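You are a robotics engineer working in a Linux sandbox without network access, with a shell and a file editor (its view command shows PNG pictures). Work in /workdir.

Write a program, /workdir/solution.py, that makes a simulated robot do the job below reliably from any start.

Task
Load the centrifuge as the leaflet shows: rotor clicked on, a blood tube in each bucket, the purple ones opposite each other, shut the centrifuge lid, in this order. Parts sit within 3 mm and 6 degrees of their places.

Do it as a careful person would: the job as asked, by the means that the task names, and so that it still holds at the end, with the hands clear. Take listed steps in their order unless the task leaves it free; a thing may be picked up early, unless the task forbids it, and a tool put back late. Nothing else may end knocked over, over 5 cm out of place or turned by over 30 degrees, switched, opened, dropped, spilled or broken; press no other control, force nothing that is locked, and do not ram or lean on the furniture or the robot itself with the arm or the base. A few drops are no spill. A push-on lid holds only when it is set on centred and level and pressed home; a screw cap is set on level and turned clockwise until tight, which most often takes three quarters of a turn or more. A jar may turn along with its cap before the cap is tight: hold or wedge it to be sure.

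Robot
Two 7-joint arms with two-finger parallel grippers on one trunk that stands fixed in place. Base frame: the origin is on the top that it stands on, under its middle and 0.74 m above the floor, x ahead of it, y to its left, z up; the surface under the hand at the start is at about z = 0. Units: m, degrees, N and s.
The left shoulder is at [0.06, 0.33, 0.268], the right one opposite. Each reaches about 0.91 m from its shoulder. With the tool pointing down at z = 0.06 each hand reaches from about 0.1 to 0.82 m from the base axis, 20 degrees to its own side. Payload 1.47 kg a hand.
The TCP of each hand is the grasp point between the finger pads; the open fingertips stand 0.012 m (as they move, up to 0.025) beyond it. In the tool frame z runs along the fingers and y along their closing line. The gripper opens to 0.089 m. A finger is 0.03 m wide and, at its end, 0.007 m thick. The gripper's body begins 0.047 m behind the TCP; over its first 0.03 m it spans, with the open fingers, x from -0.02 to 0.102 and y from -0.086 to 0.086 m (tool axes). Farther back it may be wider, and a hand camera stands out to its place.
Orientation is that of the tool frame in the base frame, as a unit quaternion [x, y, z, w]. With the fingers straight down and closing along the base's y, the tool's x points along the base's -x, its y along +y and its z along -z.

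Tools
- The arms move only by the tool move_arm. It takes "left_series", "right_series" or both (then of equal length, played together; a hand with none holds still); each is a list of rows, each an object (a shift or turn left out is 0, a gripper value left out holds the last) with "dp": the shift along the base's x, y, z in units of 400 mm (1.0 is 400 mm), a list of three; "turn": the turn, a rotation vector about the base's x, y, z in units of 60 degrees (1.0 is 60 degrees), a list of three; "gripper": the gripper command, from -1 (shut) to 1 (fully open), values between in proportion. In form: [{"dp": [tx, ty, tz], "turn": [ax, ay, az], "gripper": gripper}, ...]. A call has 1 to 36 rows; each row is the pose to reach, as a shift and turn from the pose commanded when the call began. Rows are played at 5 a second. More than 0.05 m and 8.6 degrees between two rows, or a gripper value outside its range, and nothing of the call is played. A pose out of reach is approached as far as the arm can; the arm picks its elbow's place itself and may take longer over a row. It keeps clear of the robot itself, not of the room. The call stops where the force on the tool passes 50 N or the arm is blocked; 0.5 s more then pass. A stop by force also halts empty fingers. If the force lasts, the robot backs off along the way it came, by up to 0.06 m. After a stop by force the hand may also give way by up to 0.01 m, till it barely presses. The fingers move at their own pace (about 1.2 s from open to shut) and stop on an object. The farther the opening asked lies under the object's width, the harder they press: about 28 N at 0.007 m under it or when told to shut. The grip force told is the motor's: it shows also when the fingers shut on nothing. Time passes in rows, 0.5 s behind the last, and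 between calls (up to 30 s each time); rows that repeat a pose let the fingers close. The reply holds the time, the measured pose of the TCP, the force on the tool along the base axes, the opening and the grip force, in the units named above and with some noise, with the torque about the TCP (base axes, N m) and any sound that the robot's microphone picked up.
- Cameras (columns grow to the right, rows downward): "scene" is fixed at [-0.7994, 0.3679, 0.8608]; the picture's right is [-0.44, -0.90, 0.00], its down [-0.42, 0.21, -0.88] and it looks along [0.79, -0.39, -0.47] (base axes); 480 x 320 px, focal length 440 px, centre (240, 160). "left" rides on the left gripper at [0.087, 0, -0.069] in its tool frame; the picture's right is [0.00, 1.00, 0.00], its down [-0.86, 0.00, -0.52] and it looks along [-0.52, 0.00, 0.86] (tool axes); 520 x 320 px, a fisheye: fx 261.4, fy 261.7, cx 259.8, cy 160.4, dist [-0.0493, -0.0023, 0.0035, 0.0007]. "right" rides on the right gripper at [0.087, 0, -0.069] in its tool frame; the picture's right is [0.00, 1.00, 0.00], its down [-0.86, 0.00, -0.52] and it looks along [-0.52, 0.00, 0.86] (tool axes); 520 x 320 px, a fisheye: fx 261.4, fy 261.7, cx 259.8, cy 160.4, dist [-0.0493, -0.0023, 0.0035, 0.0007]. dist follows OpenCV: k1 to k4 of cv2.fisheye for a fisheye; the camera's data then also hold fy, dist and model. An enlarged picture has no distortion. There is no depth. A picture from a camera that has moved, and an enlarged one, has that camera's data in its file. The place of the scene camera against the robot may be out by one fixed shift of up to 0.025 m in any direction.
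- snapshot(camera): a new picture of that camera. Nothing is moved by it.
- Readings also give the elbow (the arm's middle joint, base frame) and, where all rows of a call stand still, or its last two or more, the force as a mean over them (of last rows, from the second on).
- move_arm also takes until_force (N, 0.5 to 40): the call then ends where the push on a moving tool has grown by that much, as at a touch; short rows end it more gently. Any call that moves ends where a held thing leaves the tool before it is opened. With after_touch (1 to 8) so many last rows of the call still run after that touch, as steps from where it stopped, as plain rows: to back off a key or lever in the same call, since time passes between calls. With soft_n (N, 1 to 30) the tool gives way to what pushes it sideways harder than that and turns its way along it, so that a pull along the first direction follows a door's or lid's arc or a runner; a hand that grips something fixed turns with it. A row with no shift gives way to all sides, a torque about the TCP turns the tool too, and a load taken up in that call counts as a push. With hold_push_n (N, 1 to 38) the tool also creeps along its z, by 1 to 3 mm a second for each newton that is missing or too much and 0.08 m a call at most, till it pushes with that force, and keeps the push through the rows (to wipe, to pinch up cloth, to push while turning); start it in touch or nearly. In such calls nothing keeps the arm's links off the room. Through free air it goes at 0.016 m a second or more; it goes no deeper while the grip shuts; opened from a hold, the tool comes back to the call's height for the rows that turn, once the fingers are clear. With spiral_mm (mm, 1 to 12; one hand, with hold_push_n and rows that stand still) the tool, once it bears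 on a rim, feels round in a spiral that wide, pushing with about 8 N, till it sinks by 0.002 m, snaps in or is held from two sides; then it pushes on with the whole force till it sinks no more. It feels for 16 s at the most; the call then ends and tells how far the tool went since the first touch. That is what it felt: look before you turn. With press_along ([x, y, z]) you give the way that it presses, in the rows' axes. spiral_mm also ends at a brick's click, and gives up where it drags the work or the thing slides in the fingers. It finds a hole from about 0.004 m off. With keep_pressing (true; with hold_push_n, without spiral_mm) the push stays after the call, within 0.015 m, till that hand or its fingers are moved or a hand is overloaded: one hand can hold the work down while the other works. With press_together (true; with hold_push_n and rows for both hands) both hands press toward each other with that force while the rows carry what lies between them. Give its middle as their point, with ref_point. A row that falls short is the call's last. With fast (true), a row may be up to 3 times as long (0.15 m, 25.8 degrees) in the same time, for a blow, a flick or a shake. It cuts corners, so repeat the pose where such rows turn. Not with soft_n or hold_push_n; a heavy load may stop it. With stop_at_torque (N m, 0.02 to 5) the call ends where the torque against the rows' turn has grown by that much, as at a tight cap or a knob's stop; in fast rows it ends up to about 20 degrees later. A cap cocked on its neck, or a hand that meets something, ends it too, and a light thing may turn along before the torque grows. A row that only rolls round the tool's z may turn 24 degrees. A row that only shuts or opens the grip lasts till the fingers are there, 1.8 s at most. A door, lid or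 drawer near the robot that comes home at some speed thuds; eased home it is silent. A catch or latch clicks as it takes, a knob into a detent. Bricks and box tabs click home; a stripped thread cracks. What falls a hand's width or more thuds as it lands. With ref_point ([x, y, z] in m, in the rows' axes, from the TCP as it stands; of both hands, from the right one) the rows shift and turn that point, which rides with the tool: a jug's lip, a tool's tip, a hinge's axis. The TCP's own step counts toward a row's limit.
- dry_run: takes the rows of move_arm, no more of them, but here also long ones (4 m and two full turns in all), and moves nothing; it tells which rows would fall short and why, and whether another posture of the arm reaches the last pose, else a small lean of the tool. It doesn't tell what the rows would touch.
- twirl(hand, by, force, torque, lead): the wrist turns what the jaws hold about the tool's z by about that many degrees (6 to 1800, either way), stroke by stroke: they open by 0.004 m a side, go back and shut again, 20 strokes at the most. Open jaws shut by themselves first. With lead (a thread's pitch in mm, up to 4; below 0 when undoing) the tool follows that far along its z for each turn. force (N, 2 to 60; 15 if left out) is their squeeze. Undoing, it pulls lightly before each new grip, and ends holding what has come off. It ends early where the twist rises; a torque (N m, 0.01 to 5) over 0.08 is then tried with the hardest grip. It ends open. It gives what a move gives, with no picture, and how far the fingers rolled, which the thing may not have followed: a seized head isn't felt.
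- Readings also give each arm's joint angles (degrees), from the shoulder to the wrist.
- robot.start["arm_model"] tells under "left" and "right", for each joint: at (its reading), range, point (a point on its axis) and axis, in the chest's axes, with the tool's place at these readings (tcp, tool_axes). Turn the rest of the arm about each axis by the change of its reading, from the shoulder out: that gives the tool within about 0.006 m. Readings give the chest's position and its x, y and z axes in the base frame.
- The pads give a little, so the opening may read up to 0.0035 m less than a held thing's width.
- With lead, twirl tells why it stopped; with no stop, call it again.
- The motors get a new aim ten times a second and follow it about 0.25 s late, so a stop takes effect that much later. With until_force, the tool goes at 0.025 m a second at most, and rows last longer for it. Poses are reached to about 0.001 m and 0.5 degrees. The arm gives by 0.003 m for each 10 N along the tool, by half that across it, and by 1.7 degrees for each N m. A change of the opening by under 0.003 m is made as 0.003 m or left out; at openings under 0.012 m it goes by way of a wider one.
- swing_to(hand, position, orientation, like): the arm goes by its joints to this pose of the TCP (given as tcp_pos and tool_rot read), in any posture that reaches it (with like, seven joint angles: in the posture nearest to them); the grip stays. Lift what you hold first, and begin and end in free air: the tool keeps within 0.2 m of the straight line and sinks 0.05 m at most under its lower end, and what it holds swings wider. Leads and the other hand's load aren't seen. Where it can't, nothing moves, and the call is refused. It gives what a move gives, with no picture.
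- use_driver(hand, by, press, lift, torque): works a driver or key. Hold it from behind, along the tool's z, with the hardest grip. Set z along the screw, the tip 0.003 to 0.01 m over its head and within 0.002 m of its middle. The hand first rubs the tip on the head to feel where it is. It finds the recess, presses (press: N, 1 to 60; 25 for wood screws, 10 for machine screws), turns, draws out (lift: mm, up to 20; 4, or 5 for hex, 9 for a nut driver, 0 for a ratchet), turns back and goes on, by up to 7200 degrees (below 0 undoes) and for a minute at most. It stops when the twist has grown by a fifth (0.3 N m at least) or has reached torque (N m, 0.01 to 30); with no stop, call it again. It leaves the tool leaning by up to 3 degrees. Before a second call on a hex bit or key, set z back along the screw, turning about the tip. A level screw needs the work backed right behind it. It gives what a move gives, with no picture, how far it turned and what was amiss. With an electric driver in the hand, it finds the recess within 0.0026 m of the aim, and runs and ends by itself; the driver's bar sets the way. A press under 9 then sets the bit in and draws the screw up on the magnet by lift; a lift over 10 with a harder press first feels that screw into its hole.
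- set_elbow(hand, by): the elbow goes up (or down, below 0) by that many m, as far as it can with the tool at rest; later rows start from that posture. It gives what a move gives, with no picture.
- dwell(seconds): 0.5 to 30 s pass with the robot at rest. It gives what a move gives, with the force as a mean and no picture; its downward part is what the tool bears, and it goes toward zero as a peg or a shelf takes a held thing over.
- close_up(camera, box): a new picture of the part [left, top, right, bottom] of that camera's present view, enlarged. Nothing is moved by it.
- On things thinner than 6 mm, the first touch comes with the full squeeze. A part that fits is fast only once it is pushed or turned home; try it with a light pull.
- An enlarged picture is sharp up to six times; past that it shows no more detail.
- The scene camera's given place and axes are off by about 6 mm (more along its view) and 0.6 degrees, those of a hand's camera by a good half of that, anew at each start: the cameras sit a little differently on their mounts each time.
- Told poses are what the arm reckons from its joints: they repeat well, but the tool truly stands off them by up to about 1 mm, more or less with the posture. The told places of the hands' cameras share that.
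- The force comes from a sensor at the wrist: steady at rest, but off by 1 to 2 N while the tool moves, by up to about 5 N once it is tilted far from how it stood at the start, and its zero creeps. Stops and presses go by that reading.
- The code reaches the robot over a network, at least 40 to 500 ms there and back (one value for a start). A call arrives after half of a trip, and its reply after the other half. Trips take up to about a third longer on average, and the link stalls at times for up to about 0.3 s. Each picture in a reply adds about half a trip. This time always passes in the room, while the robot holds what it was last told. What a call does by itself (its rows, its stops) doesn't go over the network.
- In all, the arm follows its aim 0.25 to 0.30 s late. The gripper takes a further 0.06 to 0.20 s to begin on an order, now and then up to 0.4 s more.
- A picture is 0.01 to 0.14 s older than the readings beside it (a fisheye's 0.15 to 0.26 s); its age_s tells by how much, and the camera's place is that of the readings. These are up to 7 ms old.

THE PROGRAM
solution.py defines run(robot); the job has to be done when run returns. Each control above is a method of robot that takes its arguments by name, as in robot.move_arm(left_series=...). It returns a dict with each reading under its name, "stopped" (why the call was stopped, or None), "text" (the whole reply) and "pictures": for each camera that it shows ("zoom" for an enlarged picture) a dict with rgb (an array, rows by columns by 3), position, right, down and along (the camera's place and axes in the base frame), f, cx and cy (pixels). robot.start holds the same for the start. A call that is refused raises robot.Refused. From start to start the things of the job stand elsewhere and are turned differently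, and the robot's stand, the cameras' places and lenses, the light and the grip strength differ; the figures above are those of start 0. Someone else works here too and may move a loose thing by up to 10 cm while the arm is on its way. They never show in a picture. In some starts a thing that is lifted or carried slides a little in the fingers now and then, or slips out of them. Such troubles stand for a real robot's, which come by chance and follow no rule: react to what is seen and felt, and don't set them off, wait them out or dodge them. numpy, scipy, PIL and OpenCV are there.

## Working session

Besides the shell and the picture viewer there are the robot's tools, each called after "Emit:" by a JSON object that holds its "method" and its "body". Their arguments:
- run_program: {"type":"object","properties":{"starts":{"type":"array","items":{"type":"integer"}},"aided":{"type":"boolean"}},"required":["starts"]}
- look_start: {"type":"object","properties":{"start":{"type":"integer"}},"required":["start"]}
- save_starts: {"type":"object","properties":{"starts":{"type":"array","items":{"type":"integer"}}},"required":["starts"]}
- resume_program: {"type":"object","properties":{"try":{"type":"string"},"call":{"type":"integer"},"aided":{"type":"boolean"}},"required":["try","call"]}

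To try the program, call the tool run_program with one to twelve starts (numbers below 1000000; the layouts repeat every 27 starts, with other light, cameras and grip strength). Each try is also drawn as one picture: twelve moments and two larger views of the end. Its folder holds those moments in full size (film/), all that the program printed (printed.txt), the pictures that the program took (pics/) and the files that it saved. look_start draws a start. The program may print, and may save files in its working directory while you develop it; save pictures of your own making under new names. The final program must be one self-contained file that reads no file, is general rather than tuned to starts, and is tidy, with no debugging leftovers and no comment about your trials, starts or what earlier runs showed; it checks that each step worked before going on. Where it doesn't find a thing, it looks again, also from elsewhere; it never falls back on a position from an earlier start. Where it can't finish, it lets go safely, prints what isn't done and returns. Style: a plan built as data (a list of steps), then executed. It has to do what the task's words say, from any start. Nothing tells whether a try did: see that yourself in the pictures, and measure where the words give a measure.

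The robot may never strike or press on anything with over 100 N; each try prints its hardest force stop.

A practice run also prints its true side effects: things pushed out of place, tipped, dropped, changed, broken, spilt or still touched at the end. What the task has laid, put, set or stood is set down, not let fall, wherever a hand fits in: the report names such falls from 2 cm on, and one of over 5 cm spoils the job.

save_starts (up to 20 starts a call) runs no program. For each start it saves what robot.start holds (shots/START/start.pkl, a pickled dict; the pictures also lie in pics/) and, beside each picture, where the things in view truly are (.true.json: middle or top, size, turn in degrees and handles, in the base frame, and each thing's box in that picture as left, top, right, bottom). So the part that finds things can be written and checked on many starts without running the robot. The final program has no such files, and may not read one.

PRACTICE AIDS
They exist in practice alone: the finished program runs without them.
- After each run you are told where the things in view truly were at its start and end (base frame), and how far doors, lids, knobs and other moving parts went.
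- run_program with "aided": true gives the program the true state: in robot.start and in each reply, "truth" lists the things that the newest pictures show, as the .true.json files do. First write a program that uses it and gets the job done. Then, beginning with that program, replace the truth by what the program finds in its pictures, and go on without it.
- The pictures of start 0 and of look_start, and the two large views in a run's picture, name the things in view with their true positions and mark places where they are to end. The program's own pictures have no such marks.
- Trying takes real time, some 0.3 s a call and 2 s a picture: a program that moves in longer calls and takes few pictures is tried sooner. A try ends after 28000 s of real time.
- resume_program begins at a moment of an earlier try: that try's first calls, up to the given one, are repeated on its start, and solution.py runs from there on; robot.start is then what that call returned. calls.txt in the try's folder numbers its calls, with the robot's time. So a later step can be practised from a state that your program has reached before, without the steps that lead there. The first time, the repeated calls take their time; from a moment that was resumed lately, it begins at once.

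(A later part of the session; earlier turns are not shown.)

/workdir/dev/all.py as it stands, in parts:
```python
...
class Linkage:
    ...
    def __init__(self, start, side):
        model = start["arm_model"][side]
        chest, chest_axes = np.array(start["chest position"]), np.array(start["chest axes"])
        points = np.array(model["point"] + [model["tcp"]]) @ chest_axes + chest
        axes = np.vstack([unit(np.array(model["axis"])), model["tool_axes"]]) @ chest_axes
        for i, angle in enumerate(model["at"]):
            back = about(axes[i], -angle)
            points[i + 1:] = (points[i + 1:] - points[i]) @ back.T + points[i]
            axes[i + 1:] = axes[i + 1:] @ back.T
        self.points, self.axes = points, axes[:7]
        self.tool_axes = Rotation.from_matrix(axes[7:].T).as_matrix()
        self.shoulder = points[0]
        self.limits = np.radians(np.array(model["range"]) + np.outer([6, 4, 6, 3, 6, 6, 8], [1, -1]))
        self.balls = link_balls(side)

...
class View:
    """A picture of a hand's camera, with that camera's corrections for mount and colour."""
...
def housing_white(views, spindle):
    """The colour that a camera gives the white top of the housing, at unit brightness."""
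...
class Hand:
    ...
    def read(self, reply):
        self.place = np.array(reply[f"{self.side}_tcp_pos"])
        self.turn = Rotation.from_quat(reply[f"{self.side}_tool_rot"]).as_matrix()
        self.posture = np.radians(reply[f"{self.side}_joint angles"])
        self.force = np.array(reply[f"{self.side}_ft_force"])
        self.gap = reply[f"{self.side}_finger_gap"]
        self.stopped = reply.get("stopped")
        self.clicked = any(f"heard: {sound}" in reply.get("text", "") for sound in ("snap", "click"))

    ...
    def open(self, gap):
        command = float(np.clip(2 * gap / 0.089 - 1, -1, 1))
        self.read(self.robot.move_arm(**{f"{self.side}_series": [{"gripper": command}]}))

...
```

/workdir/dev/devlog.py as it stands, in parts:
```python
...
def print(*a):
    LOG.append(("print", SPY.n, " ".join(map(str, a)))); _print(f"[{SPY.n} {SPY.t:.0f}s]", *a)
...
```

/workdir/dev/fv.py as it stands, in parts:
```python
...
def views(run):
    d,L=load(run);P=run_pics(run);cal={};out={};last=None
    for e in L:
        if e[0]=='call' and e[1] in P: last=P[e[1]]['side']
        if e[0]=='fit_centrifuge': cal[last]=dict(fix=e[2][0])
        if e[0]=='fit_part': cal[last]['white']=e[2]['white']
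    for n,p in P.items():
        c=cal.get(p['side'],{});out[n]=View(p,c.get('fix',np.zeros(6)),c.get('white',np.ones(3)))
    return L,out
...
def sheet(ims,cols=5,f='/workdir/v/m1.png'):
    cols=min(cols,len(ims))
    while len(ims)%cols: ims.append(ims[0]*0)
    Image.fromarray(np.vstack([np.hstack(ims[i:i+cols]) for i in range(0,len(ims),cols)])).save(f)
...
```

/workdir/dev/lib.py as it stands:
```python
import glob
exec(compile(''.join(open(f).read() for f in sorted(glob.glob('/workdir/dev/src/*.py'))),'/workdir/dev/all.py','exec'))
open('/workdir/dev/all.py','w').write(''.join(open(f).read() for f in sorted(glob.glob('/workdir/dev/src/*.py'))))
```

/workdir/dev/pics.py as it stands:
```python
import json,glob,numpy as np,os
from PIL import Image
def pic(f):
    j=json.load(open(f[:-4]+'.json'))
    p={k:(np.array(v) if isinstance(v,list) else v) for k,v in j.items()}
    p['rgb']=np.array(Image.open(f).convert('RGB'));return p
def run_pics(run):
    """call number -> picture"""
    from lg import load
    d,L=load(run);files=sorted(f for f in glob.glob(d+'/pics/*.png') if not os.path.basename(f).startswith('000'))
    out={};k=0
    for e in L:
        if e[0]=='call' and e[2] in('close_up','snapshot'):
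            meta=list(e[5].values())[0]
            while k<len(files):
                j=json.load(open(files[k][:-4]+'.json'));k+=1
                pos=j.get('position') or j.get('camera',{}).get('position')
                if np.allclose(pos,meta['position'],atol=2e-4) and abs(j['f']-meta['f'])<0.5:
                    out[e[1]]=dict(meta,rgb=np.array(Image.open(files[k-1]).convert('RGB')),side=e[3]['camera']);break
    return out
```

Emit:
{"method": "run_program", "body": {"starts": [2001,2004,2008,2010,2014,2017,2020,2024], "aided": true}}

```text
start 2001: the program ran to its end; ended at 221 s after 151 calls; force stops 1, the hardest at 50 N; side effects: none; picture: runs/025_start2001/film.png
truly, at the start (base frame, m): bucket middle [0.158, -0.157, 0.032], turned -25.0 degrees; bucket middle [0.054, 0.118, 0.032], turned -23.0 degrees; bucket middle [0.196, -0.264, 0.032], turned 76.0 degrees; bucket middle [0.202, -0.114, 0.032], turned 49.0 degrees; bucket middle [0.036, -0.089, 0.032], turned 49.0 degrees; bucket middle [0.313, -0.403, 0.032], turned -170.0 degrees; blood tube middle [0.347, 0.104, 0.048], turned -93.0 degrees; blood tube middle [0.279, 0.091, 0.048], turned -68.0 degrees; blood tube middle [0.362, 0.036, 0.048], turned -43.0 degrees; blood tube middle [0.389, 0.076, 0.048], turned -18.0 degrees; blood tube middle [0.321, 0.064, 0.048], turned 7.0 degrees; blood tube middle [0.305, 0.131, 0.048], turned 32.0 degrees; rotor middle [0.502, -0.427, 0.028], turned -106.0 degrees; centrifuge lid middle [0.493, -0.073, 0.246], turned to 100.0 degrees (shut 0.0, open 100.0)
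truly, at the end (base frame, m): bucket middle [0.158, -0.157, 0.032], turned -25.0 degrees; bucket middle [0.18, 0.03, 0.052], turned 29.0 degrees; bucket middle [0.231, -0.112, 0.031], turned 79.0 degrees; bucket middle [0.202, -0.114, 0.032], turned 49.0 degrees; bucket middle [0.036, -0.089, 0.032], turned 49.0 degrees; blood tube middle [0.347, 0.104, 0.048], turned -93.0 degrees; blood tube middle [0.279, 0.091, 0.048], turned -68.0 degrees; blood tube middle [0.362, 0.037, 0.048], turned -43.0 degrees; blood tube middle [0.408, 0.002, 0.007], turned -68.0 degrees; blood tube middle [0.321, 0.064, 0.048], turned 7.0 degrees; blood tube middle [0.348, 0.074, 0.053], turned 64.0 degrees; rotor middle [0.502, -0.427, 0.028], turned -106.0 degrees; centrifuge lid middle [0.489, -0.093, 0.251], turned to 89.5 degrees (shut 0.0, open 100.0); tube rack middle [0.334, 0.084, 0.023], turned -33.0 degrees; bucket rack middle [0.183, -0.027, 0.02], turned -65.0 degrees; centrifuge middle [0.385, -0.187, 0.067], turned -48.0 degrees
truly, parts that move: centrifuge lid turns from 0 (shut) to 100 (open) degrees: 100 at the start, 89.5 to 100 on the way, 89.5 at the end
[44 77s] bucket dropped at [ 0.271 -0.132  0.22 ]
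[58 98s] red tube dropped at [0.385 0.057 0.236]
[81 131s] purple tube dropped at [ 0.505 -0.124  0.236]
[96 155s] bucket dropped at [0.178 0.    0.22 ]
[134 189s] bucket [0.18  0.03  0.052] 87 29.0
[137 192s] bucket [ 0.231 -0.112  0.031] 32 79.0
[144 206s] blood tube [0.408 0.002 0.007] 88 -68.0
[144 206s] blood tube [0.348 0.074 0.053] 88 64.0
[151 220s] The centrifuge is loaded and shut.
[151 220s] real 432s cpu 12s

start 2004: the program ran to its end; ended at 237 s after 153 calls; force stops 0; side effects: none; picture: runs/025_start2004/film.png
truly, at the start (base frame, m): bucket middle [0.105, -0.021, 0.032], turned 114.0 degrees; bucket middle [0.031, -0.21, 0.032], turned 30.0 degrees; bucket middle [0.267, -0.45, 0.032], turned -15.0 degrees; bucket middle [0.41, 0.02, 0.032], turned 135.0 degrees; bucket middle [0.095, -0.223, 0.032], turned 62.0 degrees; bucket middle [0.344, 0.104, 0.032], turned 152.0 degrees; blood tube middle [0.276, -0.049, 0.048], turned -101.0 degrees; blood tube middle [0.207, -0.052, 0.048], turned -76.0 degrees; blood tube middle [0.282, -0.118, 0.048], turned -51.0 degrees; blood tube middle [0.314, -0.082, 0.048], turned -26.0 degrees; blood tube middle [0.244, -0.085, 0.048], turned -1.0 degrees; blood tube middle [0.239, -0.016, 0.048], turned 24.0 degrees; rotor middle [0.549, -0.596, 0.028], turned 135.0 degrees; centrifuge lid middle [0.493, -0.143, 0.246], turned to 100.0 degrees (shut 0.0, open 100.0)
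truly, at the end (base frame, m): bucket middle [0.222, -0.217, 0.032], turned 24.0 degrees; bucket middle [0.42, 0.058, 0.012], turned 171.0 degrees; bucket middle [0.095, -0.223, 0.032], turned 62.0 degrees; bucket middle [0.344, 0.104, 0.032], turned 152.0 degrees; blood tube middle [0.276, -0.049, 0.048], turned -102.0 degrees; blood tube middle [0.207, -0.052, 0.048], turned -77.0 degrees; blood tube middle [0.5, -0.004, 0.007], turned 139.0 degrees; blood tube middle [0.379, -0.214, 0.043], turned -60.0 degrees; blood tube middle [0.244, -0.085, 0.048], turned -2.0 degrees; blood tube middle [0.239, -0.016, 0.048], turned 23.0 degrees; rotor middle [0.549, -0.596, 0.028], turned 135.0 degrees; centrifuge lid middle [0.493, -0.143, 0.246], turned to 100.0 degrees (shut 0.0, open 100.0); centrifuge middle [0.378, -0.258, 0.067], turned -45.0 degrees; tube rack middle [0.26, -0.067, 0.023], turned -42.0 degrees; bucket rack middle [0.137, -0.114, 0.02], turned -44.0 degrees
truly, parts that move: centrifuge lid turns from 0 (shut) to 100 (open) degrees: 100 at the start, 100 to 100 on the way, 100 at the end
[55 101s] bucket dropped at [ 0.127 -0.057  0.221]
[68 120s] red tube dropped at [ 0.318 -0.154  0.236]
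[82 139s] purple tube dropped at [ 0.394 -0.165  0.236]
[97 164s] bucket dropped at [ 0.224 -0.207  0.22 ]
[129 194s] bucket [ 0.065 -0.024  0.032] 180 -104.0
[133 199s] bucket [0.42  0.058 0.012] 87 171.0
[140 213s] blood tube [ 0.5   -0.004  0.007] 88 139.0
[148 230s] blood tube [ 0.379 -0.214  0.043] 88 -60.0
[153 236s] The centrifuge is loaded and shut.
[153 236s] real 451s cpu 16s

start 2008: the program ran to its end; ended at 175 s after 126 calls; force stops 0; side effects: none; picture: runs/025_start2008/film.png
truly, at the start (base frame, m): bucket middle [0.428, -0.219, 0.032], turned 162.0 degrees; bucket middle [0.281, -0.242, 0.032], turned 19.0 degrees; bucket middle [0.265, -0.189, 0.032], turned -68.0 degrees; bucket middle [0.111, 0.21, 0.032], turned -176.0 degrees; bucket middle [0.068, -0.042, 0.032], turned 81.0 degrees; bucket middle [0.078, -0.137, 0.032], turned 173.0 degrees; blood tube middle [0.161, 0.082, 0.048], turned -63.0 degrees; blood tube middle [0.109, 0.037, 0.048], turned -38.0 degrees; blood tube middle [0.209, 0.032, 0.048], turned -13.0 degrees; blood tube middle [0.211, 0.08, 0.048], turned 12.0 degrees; blood tube middle [0.159, 0.035, 0.048], turned 37.0 degrees; blood tube middle [0.111, 0.085, 0.048], turned 62.0 degrees; rotor middle [0.676, -0.197, 0.028], turned -170.0 degrees; centrifuge lid middle [0.45, 0.148, 0.246], turned to 100.0 degrees (shut 0.0, open 100.0)
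truly, at the end (base frame, m): bucket middle [0.428, -0.219, 0.032], turned 162.0 degrees; bucket middle [0.363, -0.073, 0.152], turned 19.0 degrees; bucket middle [0.265, -0.189, 0.032], turned -68.0 degrees; bucket middle [0.111, 0.21, 0.032], turned -176.0 degrees; bucket middle [0.068, -0.042, 0.032], turned 81.0 degrees; bucket middle [0.203, -0.096, 0.05], turned -172.0 degrees; blood tube middle [0.047, 0.108, 0.007], turned -58.0 degrees; blood tube middle [0.249, -0.083, 0.047], turned 175.0 degrees; blood tube middle [0.209, 0.032, 0.048], turned -12.0 degrees; blood tube middle [0.211, 0.08, 0.048], turned 13.0 degrees; blood tube middle [0.159, 0.034, 0.048], turned 38.0 degrees; blood tube middle [0.111, 0.084, 0.048], turned 63.0 degrees; rotor middle [0.676, -0.197, 0.028], turned -170.0 degrees; centrifuge lid middle [0.45, 0.148, 0.246], turned to 100.0 degrees (shut 0.0, open 100.0); bucket rack middle [0.205, -0.094, 0.02], turned 0.0 degrees; tube rack middle [0.16, 0.058, 0.023], turned -2.0 degrees
truly, parts that move: centrifuge lid turns from 0 (shut) to 100 (open) degrees: 100 at the start, 100 to 100 on the way, 100 at the end
[44 74s] bucket dropped at [ 0.198 -0.06   0.22 ]
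[57 93s] red tube dropped at [0.245 0.025 0.237]
[70 112s] purple tube dropped at [0.067 0.123 0.236]
[85 134s] bucket dropped at [ 0.356 -0.065  0.22 ]
[117 162s] bucket [ 0.203 -0.096  0.05 ] 90 -172.0
[121 167s] blood tube [0.047 0.108 0.007] 88 -58.0
[121 167s] blood tube [ 0.249 -0.083  0.047] 88 175.0
[126 174s] The centrifuge is loaded and shut.
[126 174s] real 354s cpu 10s

start 2010: the program ran to its end; ended at 209 s after 127 calls; force stops 0; side effects: none; picture: runs/025_start2010/film.png
truly, at the start (base frame, m): bucket middle [0.331, 0.045, 0.032], turned -74.0 degrees; bucket middle [0.289, 0.002, 0.032], turned -39.0 degrees; bucket middle [0.217, -0.075, 0.032], turned -80.0 degrees; bucket middle [0.045, 0.217, 0.032], turned -133.0 degrees; bucket middle [0.415, 0.125, 0.032], turned -44.0 degrees; bucket middle [0.143, -0.042, 0.032], turned 56.0 degrees; blood tube middle [0.101, 0.165, 0.048], turned -6.0 degrees; blood tube middle [0.111, 0.096, 0.048], turned 19.0 degrees; blood tube middle [0.169, 0.177, 0.048], turned 44.0 degrees; blood tube middle [0.13, 0.205, 0.048], turned 69.0 degrees; blood tube middle [0.14, 0.137, 0.048], turned 94.0 degrees; blood tube middle [0.072, 0.124, 0.048], turned 119.0 degrees; rotor middle [0.555, 0.441, 0.028], turned 166.0 degrees; centrifuge lid middle [0.214, 0.422, 0.246], turned to 100.0 degrees (shut 0.0, open 100.0)
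truly, at the end (base frame, m): bucket middle [0.331, 0.045, 0.032], turned -74.0 degrees; bucket middle [0.289, 0.002, 0.032], turned -39.0 degrees; bucket middle [0.243, 0.056, 0.072], turned -84.0 degrees; bucket middle [0.045, 0.217, 0.032], turned -133.0 degrees; bucket middle [0.415, 0.125, 0.032], turned -44.0 degrees; bucket middle [0.102, 0.092, 0.058], turned 53.0 degrees; blood tube middle [0.154, 0.305, 0.007], turned 12.0 degrees; blood tube middle [0.072, 0.064, 0.042], turned 1.0 degrees; blood tube middle [0.169, 0.177, 0.048], turned 44.0 degrees; blood tube middle [0.13, 0.205, 0.048], turned 69.0 degrees; blood tube middle [0.14, 0.136, 0.048], turned 94.0 degrees; blood tube middle [0.072, 0.123, 0.048], turned 119.0 degrees; rotor middle [0.555, 0.441, 0.028], turned 166.0 degrees; centrifuge lid middle [0.214, 0.422, 0.246], turned to 100.0 degrees (shut 0.0, open 100.0); centrifuge middle [0.329, 0.308, 0.067], turned 45.0 degrees; tube rack middle [0.12, 0.15, 0.023], turned 54.0 degrees
truly, parts that move: centrifuge lid turns from 0 (shut) to 100 (open) degrees: 100 at the start, 100 to 100 on the way, 100 at the end
[44 81s] bucket dropped at [0.247 0.066 0.22 ]
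[58 104s] red tube dropped at [0.072 0.064 0.233]
[76 131s] purple tube dropped at [0.159 0.231 0.233]
[90 155s] bucket dropped at [0.13  0.069 0.22 ]
[119 193s] bucket [0.102 0.092 0.058] 87 53.0
[122 199s] blood tube [0.154 0.305 0.007] 88 12.0
[127 208s] The centrifuge is loaded and shut.
[127 208s] real 398s cpu 13s

start 2014: the program ran to its end; ended at 212 s after 137 calls; force stops 0; side effects: none; picture: runs/025_start2014/film.png
truly, at the start (base frame, m): bucket middle [0.306, 0.144, 0.032], turned -127.0 degrees; bucket middle [0.156, -0.296, 0.032], turned -138.0 degrees; bucket middle [0.472, 0.082, 0.032], turned 168.0 degrees; bucket middle [0.074, -0.129, 0.032], turned 116.0 degrees; bucket middle [0.186, -0.255, 0.032], turned 14.0 degrees; bucket middle [0.3, -0.395, 0.032], turned 120.0 degrees; blood tube middle [0.253, 0.022, 0.048], turned -112.0 degrees; blood tube middle [0.184, 0.032, 0.048], turned -87.0 degrees; blood tube middle [0.246, -0.047, 0.048], turned -62.0 degrees; blood tube middle [0.284, -0.017, 0.048], turned -37.0 degrees; blood tube middle [0.215, -0.007, 0.048], turned -12.0 degrees; blood tube middle [0.222, 0.061, 0.048], turned 13.0 degrees; rotor middle [0.47, -0.404, 0.028], turned 46.0 degrees; centrifuge lid middle [0.493, -0.073, 0.246], turned to 100.0 degrees (shut 0.0, open 100.0)
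truly, at the end (base frame, m): bucket middle [0.277, 0.066, 0.012], turned 47.0 degrees; bucket middle [0.156, -0.296, 0.032], turned -138.0 degrees; bucket middle [0.472, 0.082, 0.032], turned 168.0 degrees; bucket middle [0.066, -0.2, 0.012], turned 9.0 degrees; bucket middle [0.186, -0.255, 0.032], turned 14.0 degrees; bucket middle [0.3, -0.395, 0.032], turned 120.0 degrees; blood tube middle [0.184, 0.032, 0.048], turned -87.0 degrees; blood tube middle [0.244, -0.047, 0.048], turned -63.0 degrees; blood tube middle [0.284, -0.016, 0.048], turned -37.0 degrees; blood tube middle [0.214, -0.007, 0.048], turned -14.0 degrees; blood tube middle [0.227, -0.036, 0.053], turned -67.0 degrees; rotor middle [0.47, -0.404, 0.028], turned 46.0 degrees; centrifuge lid middle [0.493, -0.073, 0.246], turned to 100.0 degrees (shut 0.0, open 100.0); tube rack middle [0.234, 0.008, 0.023], turned -52.0 degrees; bucket rack middle [0.148, -0.071, 0.02], turned -45.0 degrees; centrifuge middle [0.378, -0.187, 0.067], turned -45.0 degrees
truly, parts that move: centrifuge lid turns from 0 (shut) to 100 (open) degrees: 100 at the start, 100 to 100 on the way, 100 at the end
[35 61s] bucket dropped at [0.322 0.026 0.22 ]
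[49 84s] red tube dropped at [ 0.243 -0.067  0.236]
[62 106s] purple tube dropped at [ 0.407 -0.062  0.237]
[83 140s] bucket dropped at [ 0.082 -0.137  0.22 ]
[119 178s] bucket [0.277 0.066 0.012] 87 47.0
[122 182s] bucket [ 0.066 -0.2    0.012] 87 9.0
[128 196s] blood tube [ 0.444 -0.165  0.043] 88 17.0
[133 203s] blood tube [ 0.227 -0.036  0.053] 87 -67.0
[137 211s] The centrifuge is loaded and shut.
[137 211s] real 395s cpu 11s

start 2017: the program ran to its end; ended at 183 s after 123 calls; force stops 0; side effects: none; picture: runs/025_start2017/film.png
truly, at the start (base frame, m): bucket middle [0.13, -0.18, 0.032], turned 144.0 degrees; bucket middle [0.214, -0.33, 0.032], turned -146.0 degrees; bucket middle [0.36, 0.208, 0.032], turned -124.0 degrees; bucket middle [0.025, -0.137, 0.032], turned -160.0 degrees; bucket middle [0.407, 0.035, 0.032], turned 14.0 degrees; bucket middle [0.106, 0.071, 0.032], turned 166.0 degrees; blood tube middle [0.255, 0.064, 0.048], turned -101.0 degrees; blood tube middle [0.185, 0.06, 0.048], turned -76.0 degrees; blood tube middle [0.261, -0.005, 0.048], turned -51.0 degrees; blood tube middle [0.292, 0.031, 0.048], turned -26.0 degrees; blood tube middle [0.223, 0.027, 0.048], turned -1.0 degrees; blood tube middle [0.217, 0.096, 0.048], turned 24.0 degrees; rotor middle [0.481, -0.42, 0.028], turned 128.0 degrees; centrifuge lid middle [0.493, -0.073, 0.246], turned to 100.0 degrees (shut 0.0, open 100.0)
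truly, at the end (base frame, m): bucket middle [0.13, -0.18, 0.032], turned 144.0 degrees; bucket middle [0.214, -0.33, 0.032], turned -146.0 degrees; bucket middle [0.354, 0.149, 0.012], turned 61.0 degrees; bucket middle [0.025, -0.137, 0.032], turned -160.0 degrees; bucket middle [0.407, 0.035, 0.032], turned 14.0 degrees; bucket middle [0.169, -0.094, 0.072], turned 177.0 degrees; blood tube middle [0.322, -0.041, 0.007], turned -61.0 degrees; blood tube middle [0.185, 0.061, 0.048], turned -75.0 degrees; blood tube middle [0.261, -0.005, 0.048], turned -54.0 degrees; blood tube middle [0.292, 0.032, 0.048], turned -25.0 degrees; blood tube middle [0.223, 0.028, 0.048], turned 0.0 degrees; blood tube middle [0.233, -0.129, 0.007], turned 129.0 degrees; rotor middle [0.481, -0.42, 0.028], turned 128.0 degrees; centrifuge lid middle [0.493, -0.073, 0.246], turned to 100.0 degrees (shut 0.0, open 100.0); bucket rack middle [0.148, -0.071, 0.02], turned -45.0 degrees; tube rack middle [0.239, 0.046, 0.023], turned -40.0 degrees
truly, parts that move: centrifuge lid turns from 0 (shut) to 100 (open) degrees: 100 at the start, 100 to 100 on the way, 100 at the end
[37 63s] bucket dropped at [ 0.172 -0.086  0.221]
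[50 83s] red tube dropped at [ 0.31  -0.095  0.237]
[63 103s] purple tube dropped at [ 0.265 -0.016  0.237]
[78 125s] bucket dropped at [0.4   0.107 0.22 ]
[107 157s] bucket [0.354 0.149 0.012] 87 61.0
[110 160s] blood tube [ 0.322 -0.041  0.007] 88 -61.0
[119 178s] blood tube [ 0.233 -0.129  0.007] 88 129.0
[123 182s] The centrifuge is loaded and shut.
[123 182s] real 345s cpu 10s

start 2020: the program ran to its end; ended at 205 s after 140 calls; force stops 0; side effects: none; picture: runs/025_start2020/film.png
truly, at the start (base frame, m): bucket middle [0.211, 0.142, 0.032], turned -177.0 degrees; bucket middle [0.104, -0.008, 0.032], turned 100.0 degrees; bucket middle [0.433, -0.201, 0.032], turned -177.0 degrees; bucket middle [0.021, -0.113, 0.032], turned 120.0 degrees; bucket middle [0.143, -0.221, 0.032], turned -62.0 degrees; bucket middle [0.37, -0.224, 0.032], turned 53.0 degrees; blood tube middle [0.23, 0.074, 0.048], turned -60.0 degrees; blood tube middle [0.18, 0.027, 0.048], turned -35.0 degrees; blood tube middle [0.28, 0.026, 0.048], turned -10.0 degrees; blood tube middle [0.28, 0.074, 0.048], turned 15.0 degrees; blood tube middle [0.23, 0.026, 0.048], turned 40.0 degrees; blood tube middle [0.18, 0.075, 0.048], turned 65.0 degrees; rotor middle [0.714, -0.069, 0.028], turned -178.0 degrees; centrifuge lid middle [0.45, 0.148, 0.246], turned to 100.0 degrees (shut 0.0, open 100.0)
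truly, at the end (base frame, m): bucket middle [0.211, 0.142, 0.032], turned -177.0 degrees; bucket middle [0.104, -0.008, 0.032], turned 100.0 degrees; bucket middle [0.433, -0.201, 0.032], turned -177.0 degrees; bucket middle [0.283, -0.026, 0.012], turned 39.0 degrees; bucket middle [0.324, -0.23, 0.012], turned 156.0 degrees; bucket middle [0.37, -0.224, 0.032], turned 53.0 degrees; blood tube middle [0.321, -0.011, 0.007], turned -179.0 degrees; blood tube middle [0.251, 0.291, 0.007], turned 3.0 degrees; blood tube middle [0.279, 0.027, 0.048], turned -14.0 degrees; blood tube middle [0.28, 0.074, 0.048], turned 15.0 degrees; blood tube middle [0.23, 0.026, 0.048], turned 40.0 degrees; blood tube middle [0.18, 0.075, 0.048], turned 65.0 degrees; rotor middle [0.714, -0.069, 0.028], turned -178.0 degrees; centrifuge lid middle [0.45, 0.148, 0.246], turned to 100.0 degrees (shut 0.0, open 100.0); tube rack middle [0.23, 0.05, 0.023], turned 0.0 degrees; centrifuge middle [0.45, -0.014, 0.067], turned 0.0 degrees
truly, parts that move: centrifuge lid turns from 0 (shut) to 100 (open) degrees: 100 at the start, 100 to 100 on the way, 100 at the end
[43 75s] bucket dropped at [ 0.335 -0.167  0.22 ]
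[60 103s] red tube dropped at [0.25  0.104 0.236]
[73 121s] purple tube dropped at [0.316 0.03  0.236]
[88 145s] bucket dropped at [ 0.344 -0.116  0.22 ]
[124 184s] bucket [ 0.324 -0.23   0.012] 87 156.0
[128 188s] blood tube [ 0.316 -0.014  0.007] 88 175.0
[133 193s] blood tube [0.251 0.291 0.007] 88 3.0
[140 204s] The centrifuge is loaded and shut.
[140 204s] real 394s cpu 12s

start 2024: the program ran to its end; ended at 241 s after 143 calls; force stops 0; side effects: none; picture: runs/025_start2024/film.png
truly, at the start (base frame, m): bucket middle [0.384, -0.006, 0.032], turned 16.0 degrees; bucket middle [0.392, 0.124, 0.032], turned -152.0 degrees; bucket middle [0.304, -0.059, 0.032], turned -87.0 degrees; bucket middle [0.511, 0.235, 0.032], turned -39.0 degrees; bucket middle [-0.077, 0.299, 0.012], turned 116.0 degrees; bucket middle [0.248, -0.04, 0.032], turned 126.0 degrees; blood tube middle [0.124, 0.185, 0.048], turned -18.0 degrees; blood tube middle [0.118, 0.116, 0.048], turned 7.0 degrees; blood tube middle [0.193, 0.182, 0.048], turned 32.0 degrees; blood tube middle [0.161, 0.218, 0.048], turned 57.0 degrees; blood tube middle [0.156, 0.149, 0.048], turned 82.0 degrees; blood tube middle [0.086, 0.151, 0.048], turned 107.0 degrees; rotor middle [0.614, 0.346, 0.028], turned 121.0 degrees; centrifuge lid middle [0.214, 0.422, 0.246], turned to 100.0 degrees (shut 0.0, open 100.0)
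truly, at the end (base frame, m): bucket middle [0.384, -0.006, 0.032], turned 16.0 degrees; bucket middle [0.375, 0.263, 0.068], turned -160.0 degrees; bucket middle [0.304, -0.059, 0.032], turned -87.0 degrees; bucket middle [0.511, 0.235, 0.032], turned -39.0 degrees; bucket middle [-0.077, 0.299, 0.012], turned 116.0 degrees; bucket middle [0.293, 0.065, 0.032], turned 134.0 degrees; blood tube middle [0.124, 0.184, 0.048], turned -21.0 degrees; blood tube middle [0.118, 0.116, 0.048], turned 6.0 degrees; blood tube middle [0.193, 0.182, 0.048], turned 31.0 degrees; blood tube middle [0.253, 0.274, 0.043], turned 35.0 degrees; blood tube middle [0.156, 0.149, 0.048], turned 81.0 degrees; blood tube middle [0.151, 0.228, 0.053], turned 151.0 degrees; rotor middle [0.614, 0.346, 0.028], turned 121.0 degrees; centrifuge lid middle [0.214, 0.422, 0.246], turned to 100.0 degrees (shut 0.0, open 100.0); tube rack middle [0.14, 0.167, 0.023], turned 41.0 degrees; bucket rack middle [0.212, 0.078, 0.02], turned 45.0 degrees
truly, parts that move: centrifuge lid turns from 0 (shut) to 100 (open) degrees: 100 at the start, 100 to 100 on the way, 100 at the end
[54 100s] bucket dropped at [0.366 0.267 0.22 ]
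[68 124s] red tube dropped at [0.209 0.287 0.233]
[83 151s] purple tube dropped at [0.251 0.308 0.233]
[98 177s] bucket dropped at [0.293 0.059 0.22 ]
[126 208s] bucket [-0.077  0.299  0.012] 87 116.0
[133 222s] blood tube [0.253 0.274 0.043] 88 35.0
[139 234s] blood tube [0.151 0.228 0.053] 88 151.0
[143 240s] The centrifuge is loaded and shut.
[143 240s] real 451s cpu 18s
```

```bash
cd /workdir/dev; cat > t46.py <<'EOF'
"""dataset of stray parts: /tmp/stray.pkl"""
from fv import *
import glob,pickle
D=[]
for d in sorted(glob.glob('/workdir/runs/025_*')):
    run='25:'+d.split('start')[-1];L,V=views(run);C={e[1]:e for e in L if e[0]=='call'}
    last=max(e[1] for e in L if e[0]=='print' and 'dropped' in e[2])
    cal=[e[2] for e in L if e[0]=='fit_centrifuge'][0]
    T={}
    for n in C:
        if n>=last:
            for t in C[n][4].get('truth',[]):
                if 'tilt' in t: T[(t['name'],)+tuple(np.round(np.array(t['centre'])/0.012))]=t
    whites={}
    for n,v in V.items():
        if n>=last:
            s=v.picture['side']
            if s not in whites:
                cals=[u for m,u in V.items() if u.picture['side']==s and u.bend is None][:4]
                whites[s]=housing_white([View(u.picture,np.zeros(6)) for u in cals],cal[1])
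            fix=np.r_[(v.place-v.picture['position'])@np.column_stack([v.picture[k] for k in('right','down','along')]),Rotation.from_matrix(np.column_stack([v.picture[k] for k in('right','down','along')]).T@v.axes).as_rotvec()]
            D.append(dict(run=run,n=n,picture=v.picture,fix=fix,white=whites[s],truth=list(T.values()),now=C[n][4].get('truth',[]),spindle=cal[1],degrees=cal[2],gap=C[n][4].get(s+'_finger_gap',0.05),q={h:np.radians(C[n][4].get(h+'_joint angles',np.zeros(7))) for h in('left','right')}))
pickle.dump(D,open('/tmp/stray.pkl','wb'));print(len(D),sum(o['picture'].get('model')=='fisheye' for o in D))
ims=[]
for o in D:
    v=View(o['picture'],o['fix'],o['white'])
    if v.bend is None:
        im=cv2.resize(v.picture['rgb'],(195,195),interpolation=cv2.INTER_AREA);cv2.putText(im,f"{o['run'][3:]} {o['n']}",(3,14),0,0.45,(255,255,0));ims.append(im)
print(len(ims));sheet(ims[::2][:60],10)
EOF
python3 t46.py
```

```text
233 80
153
```

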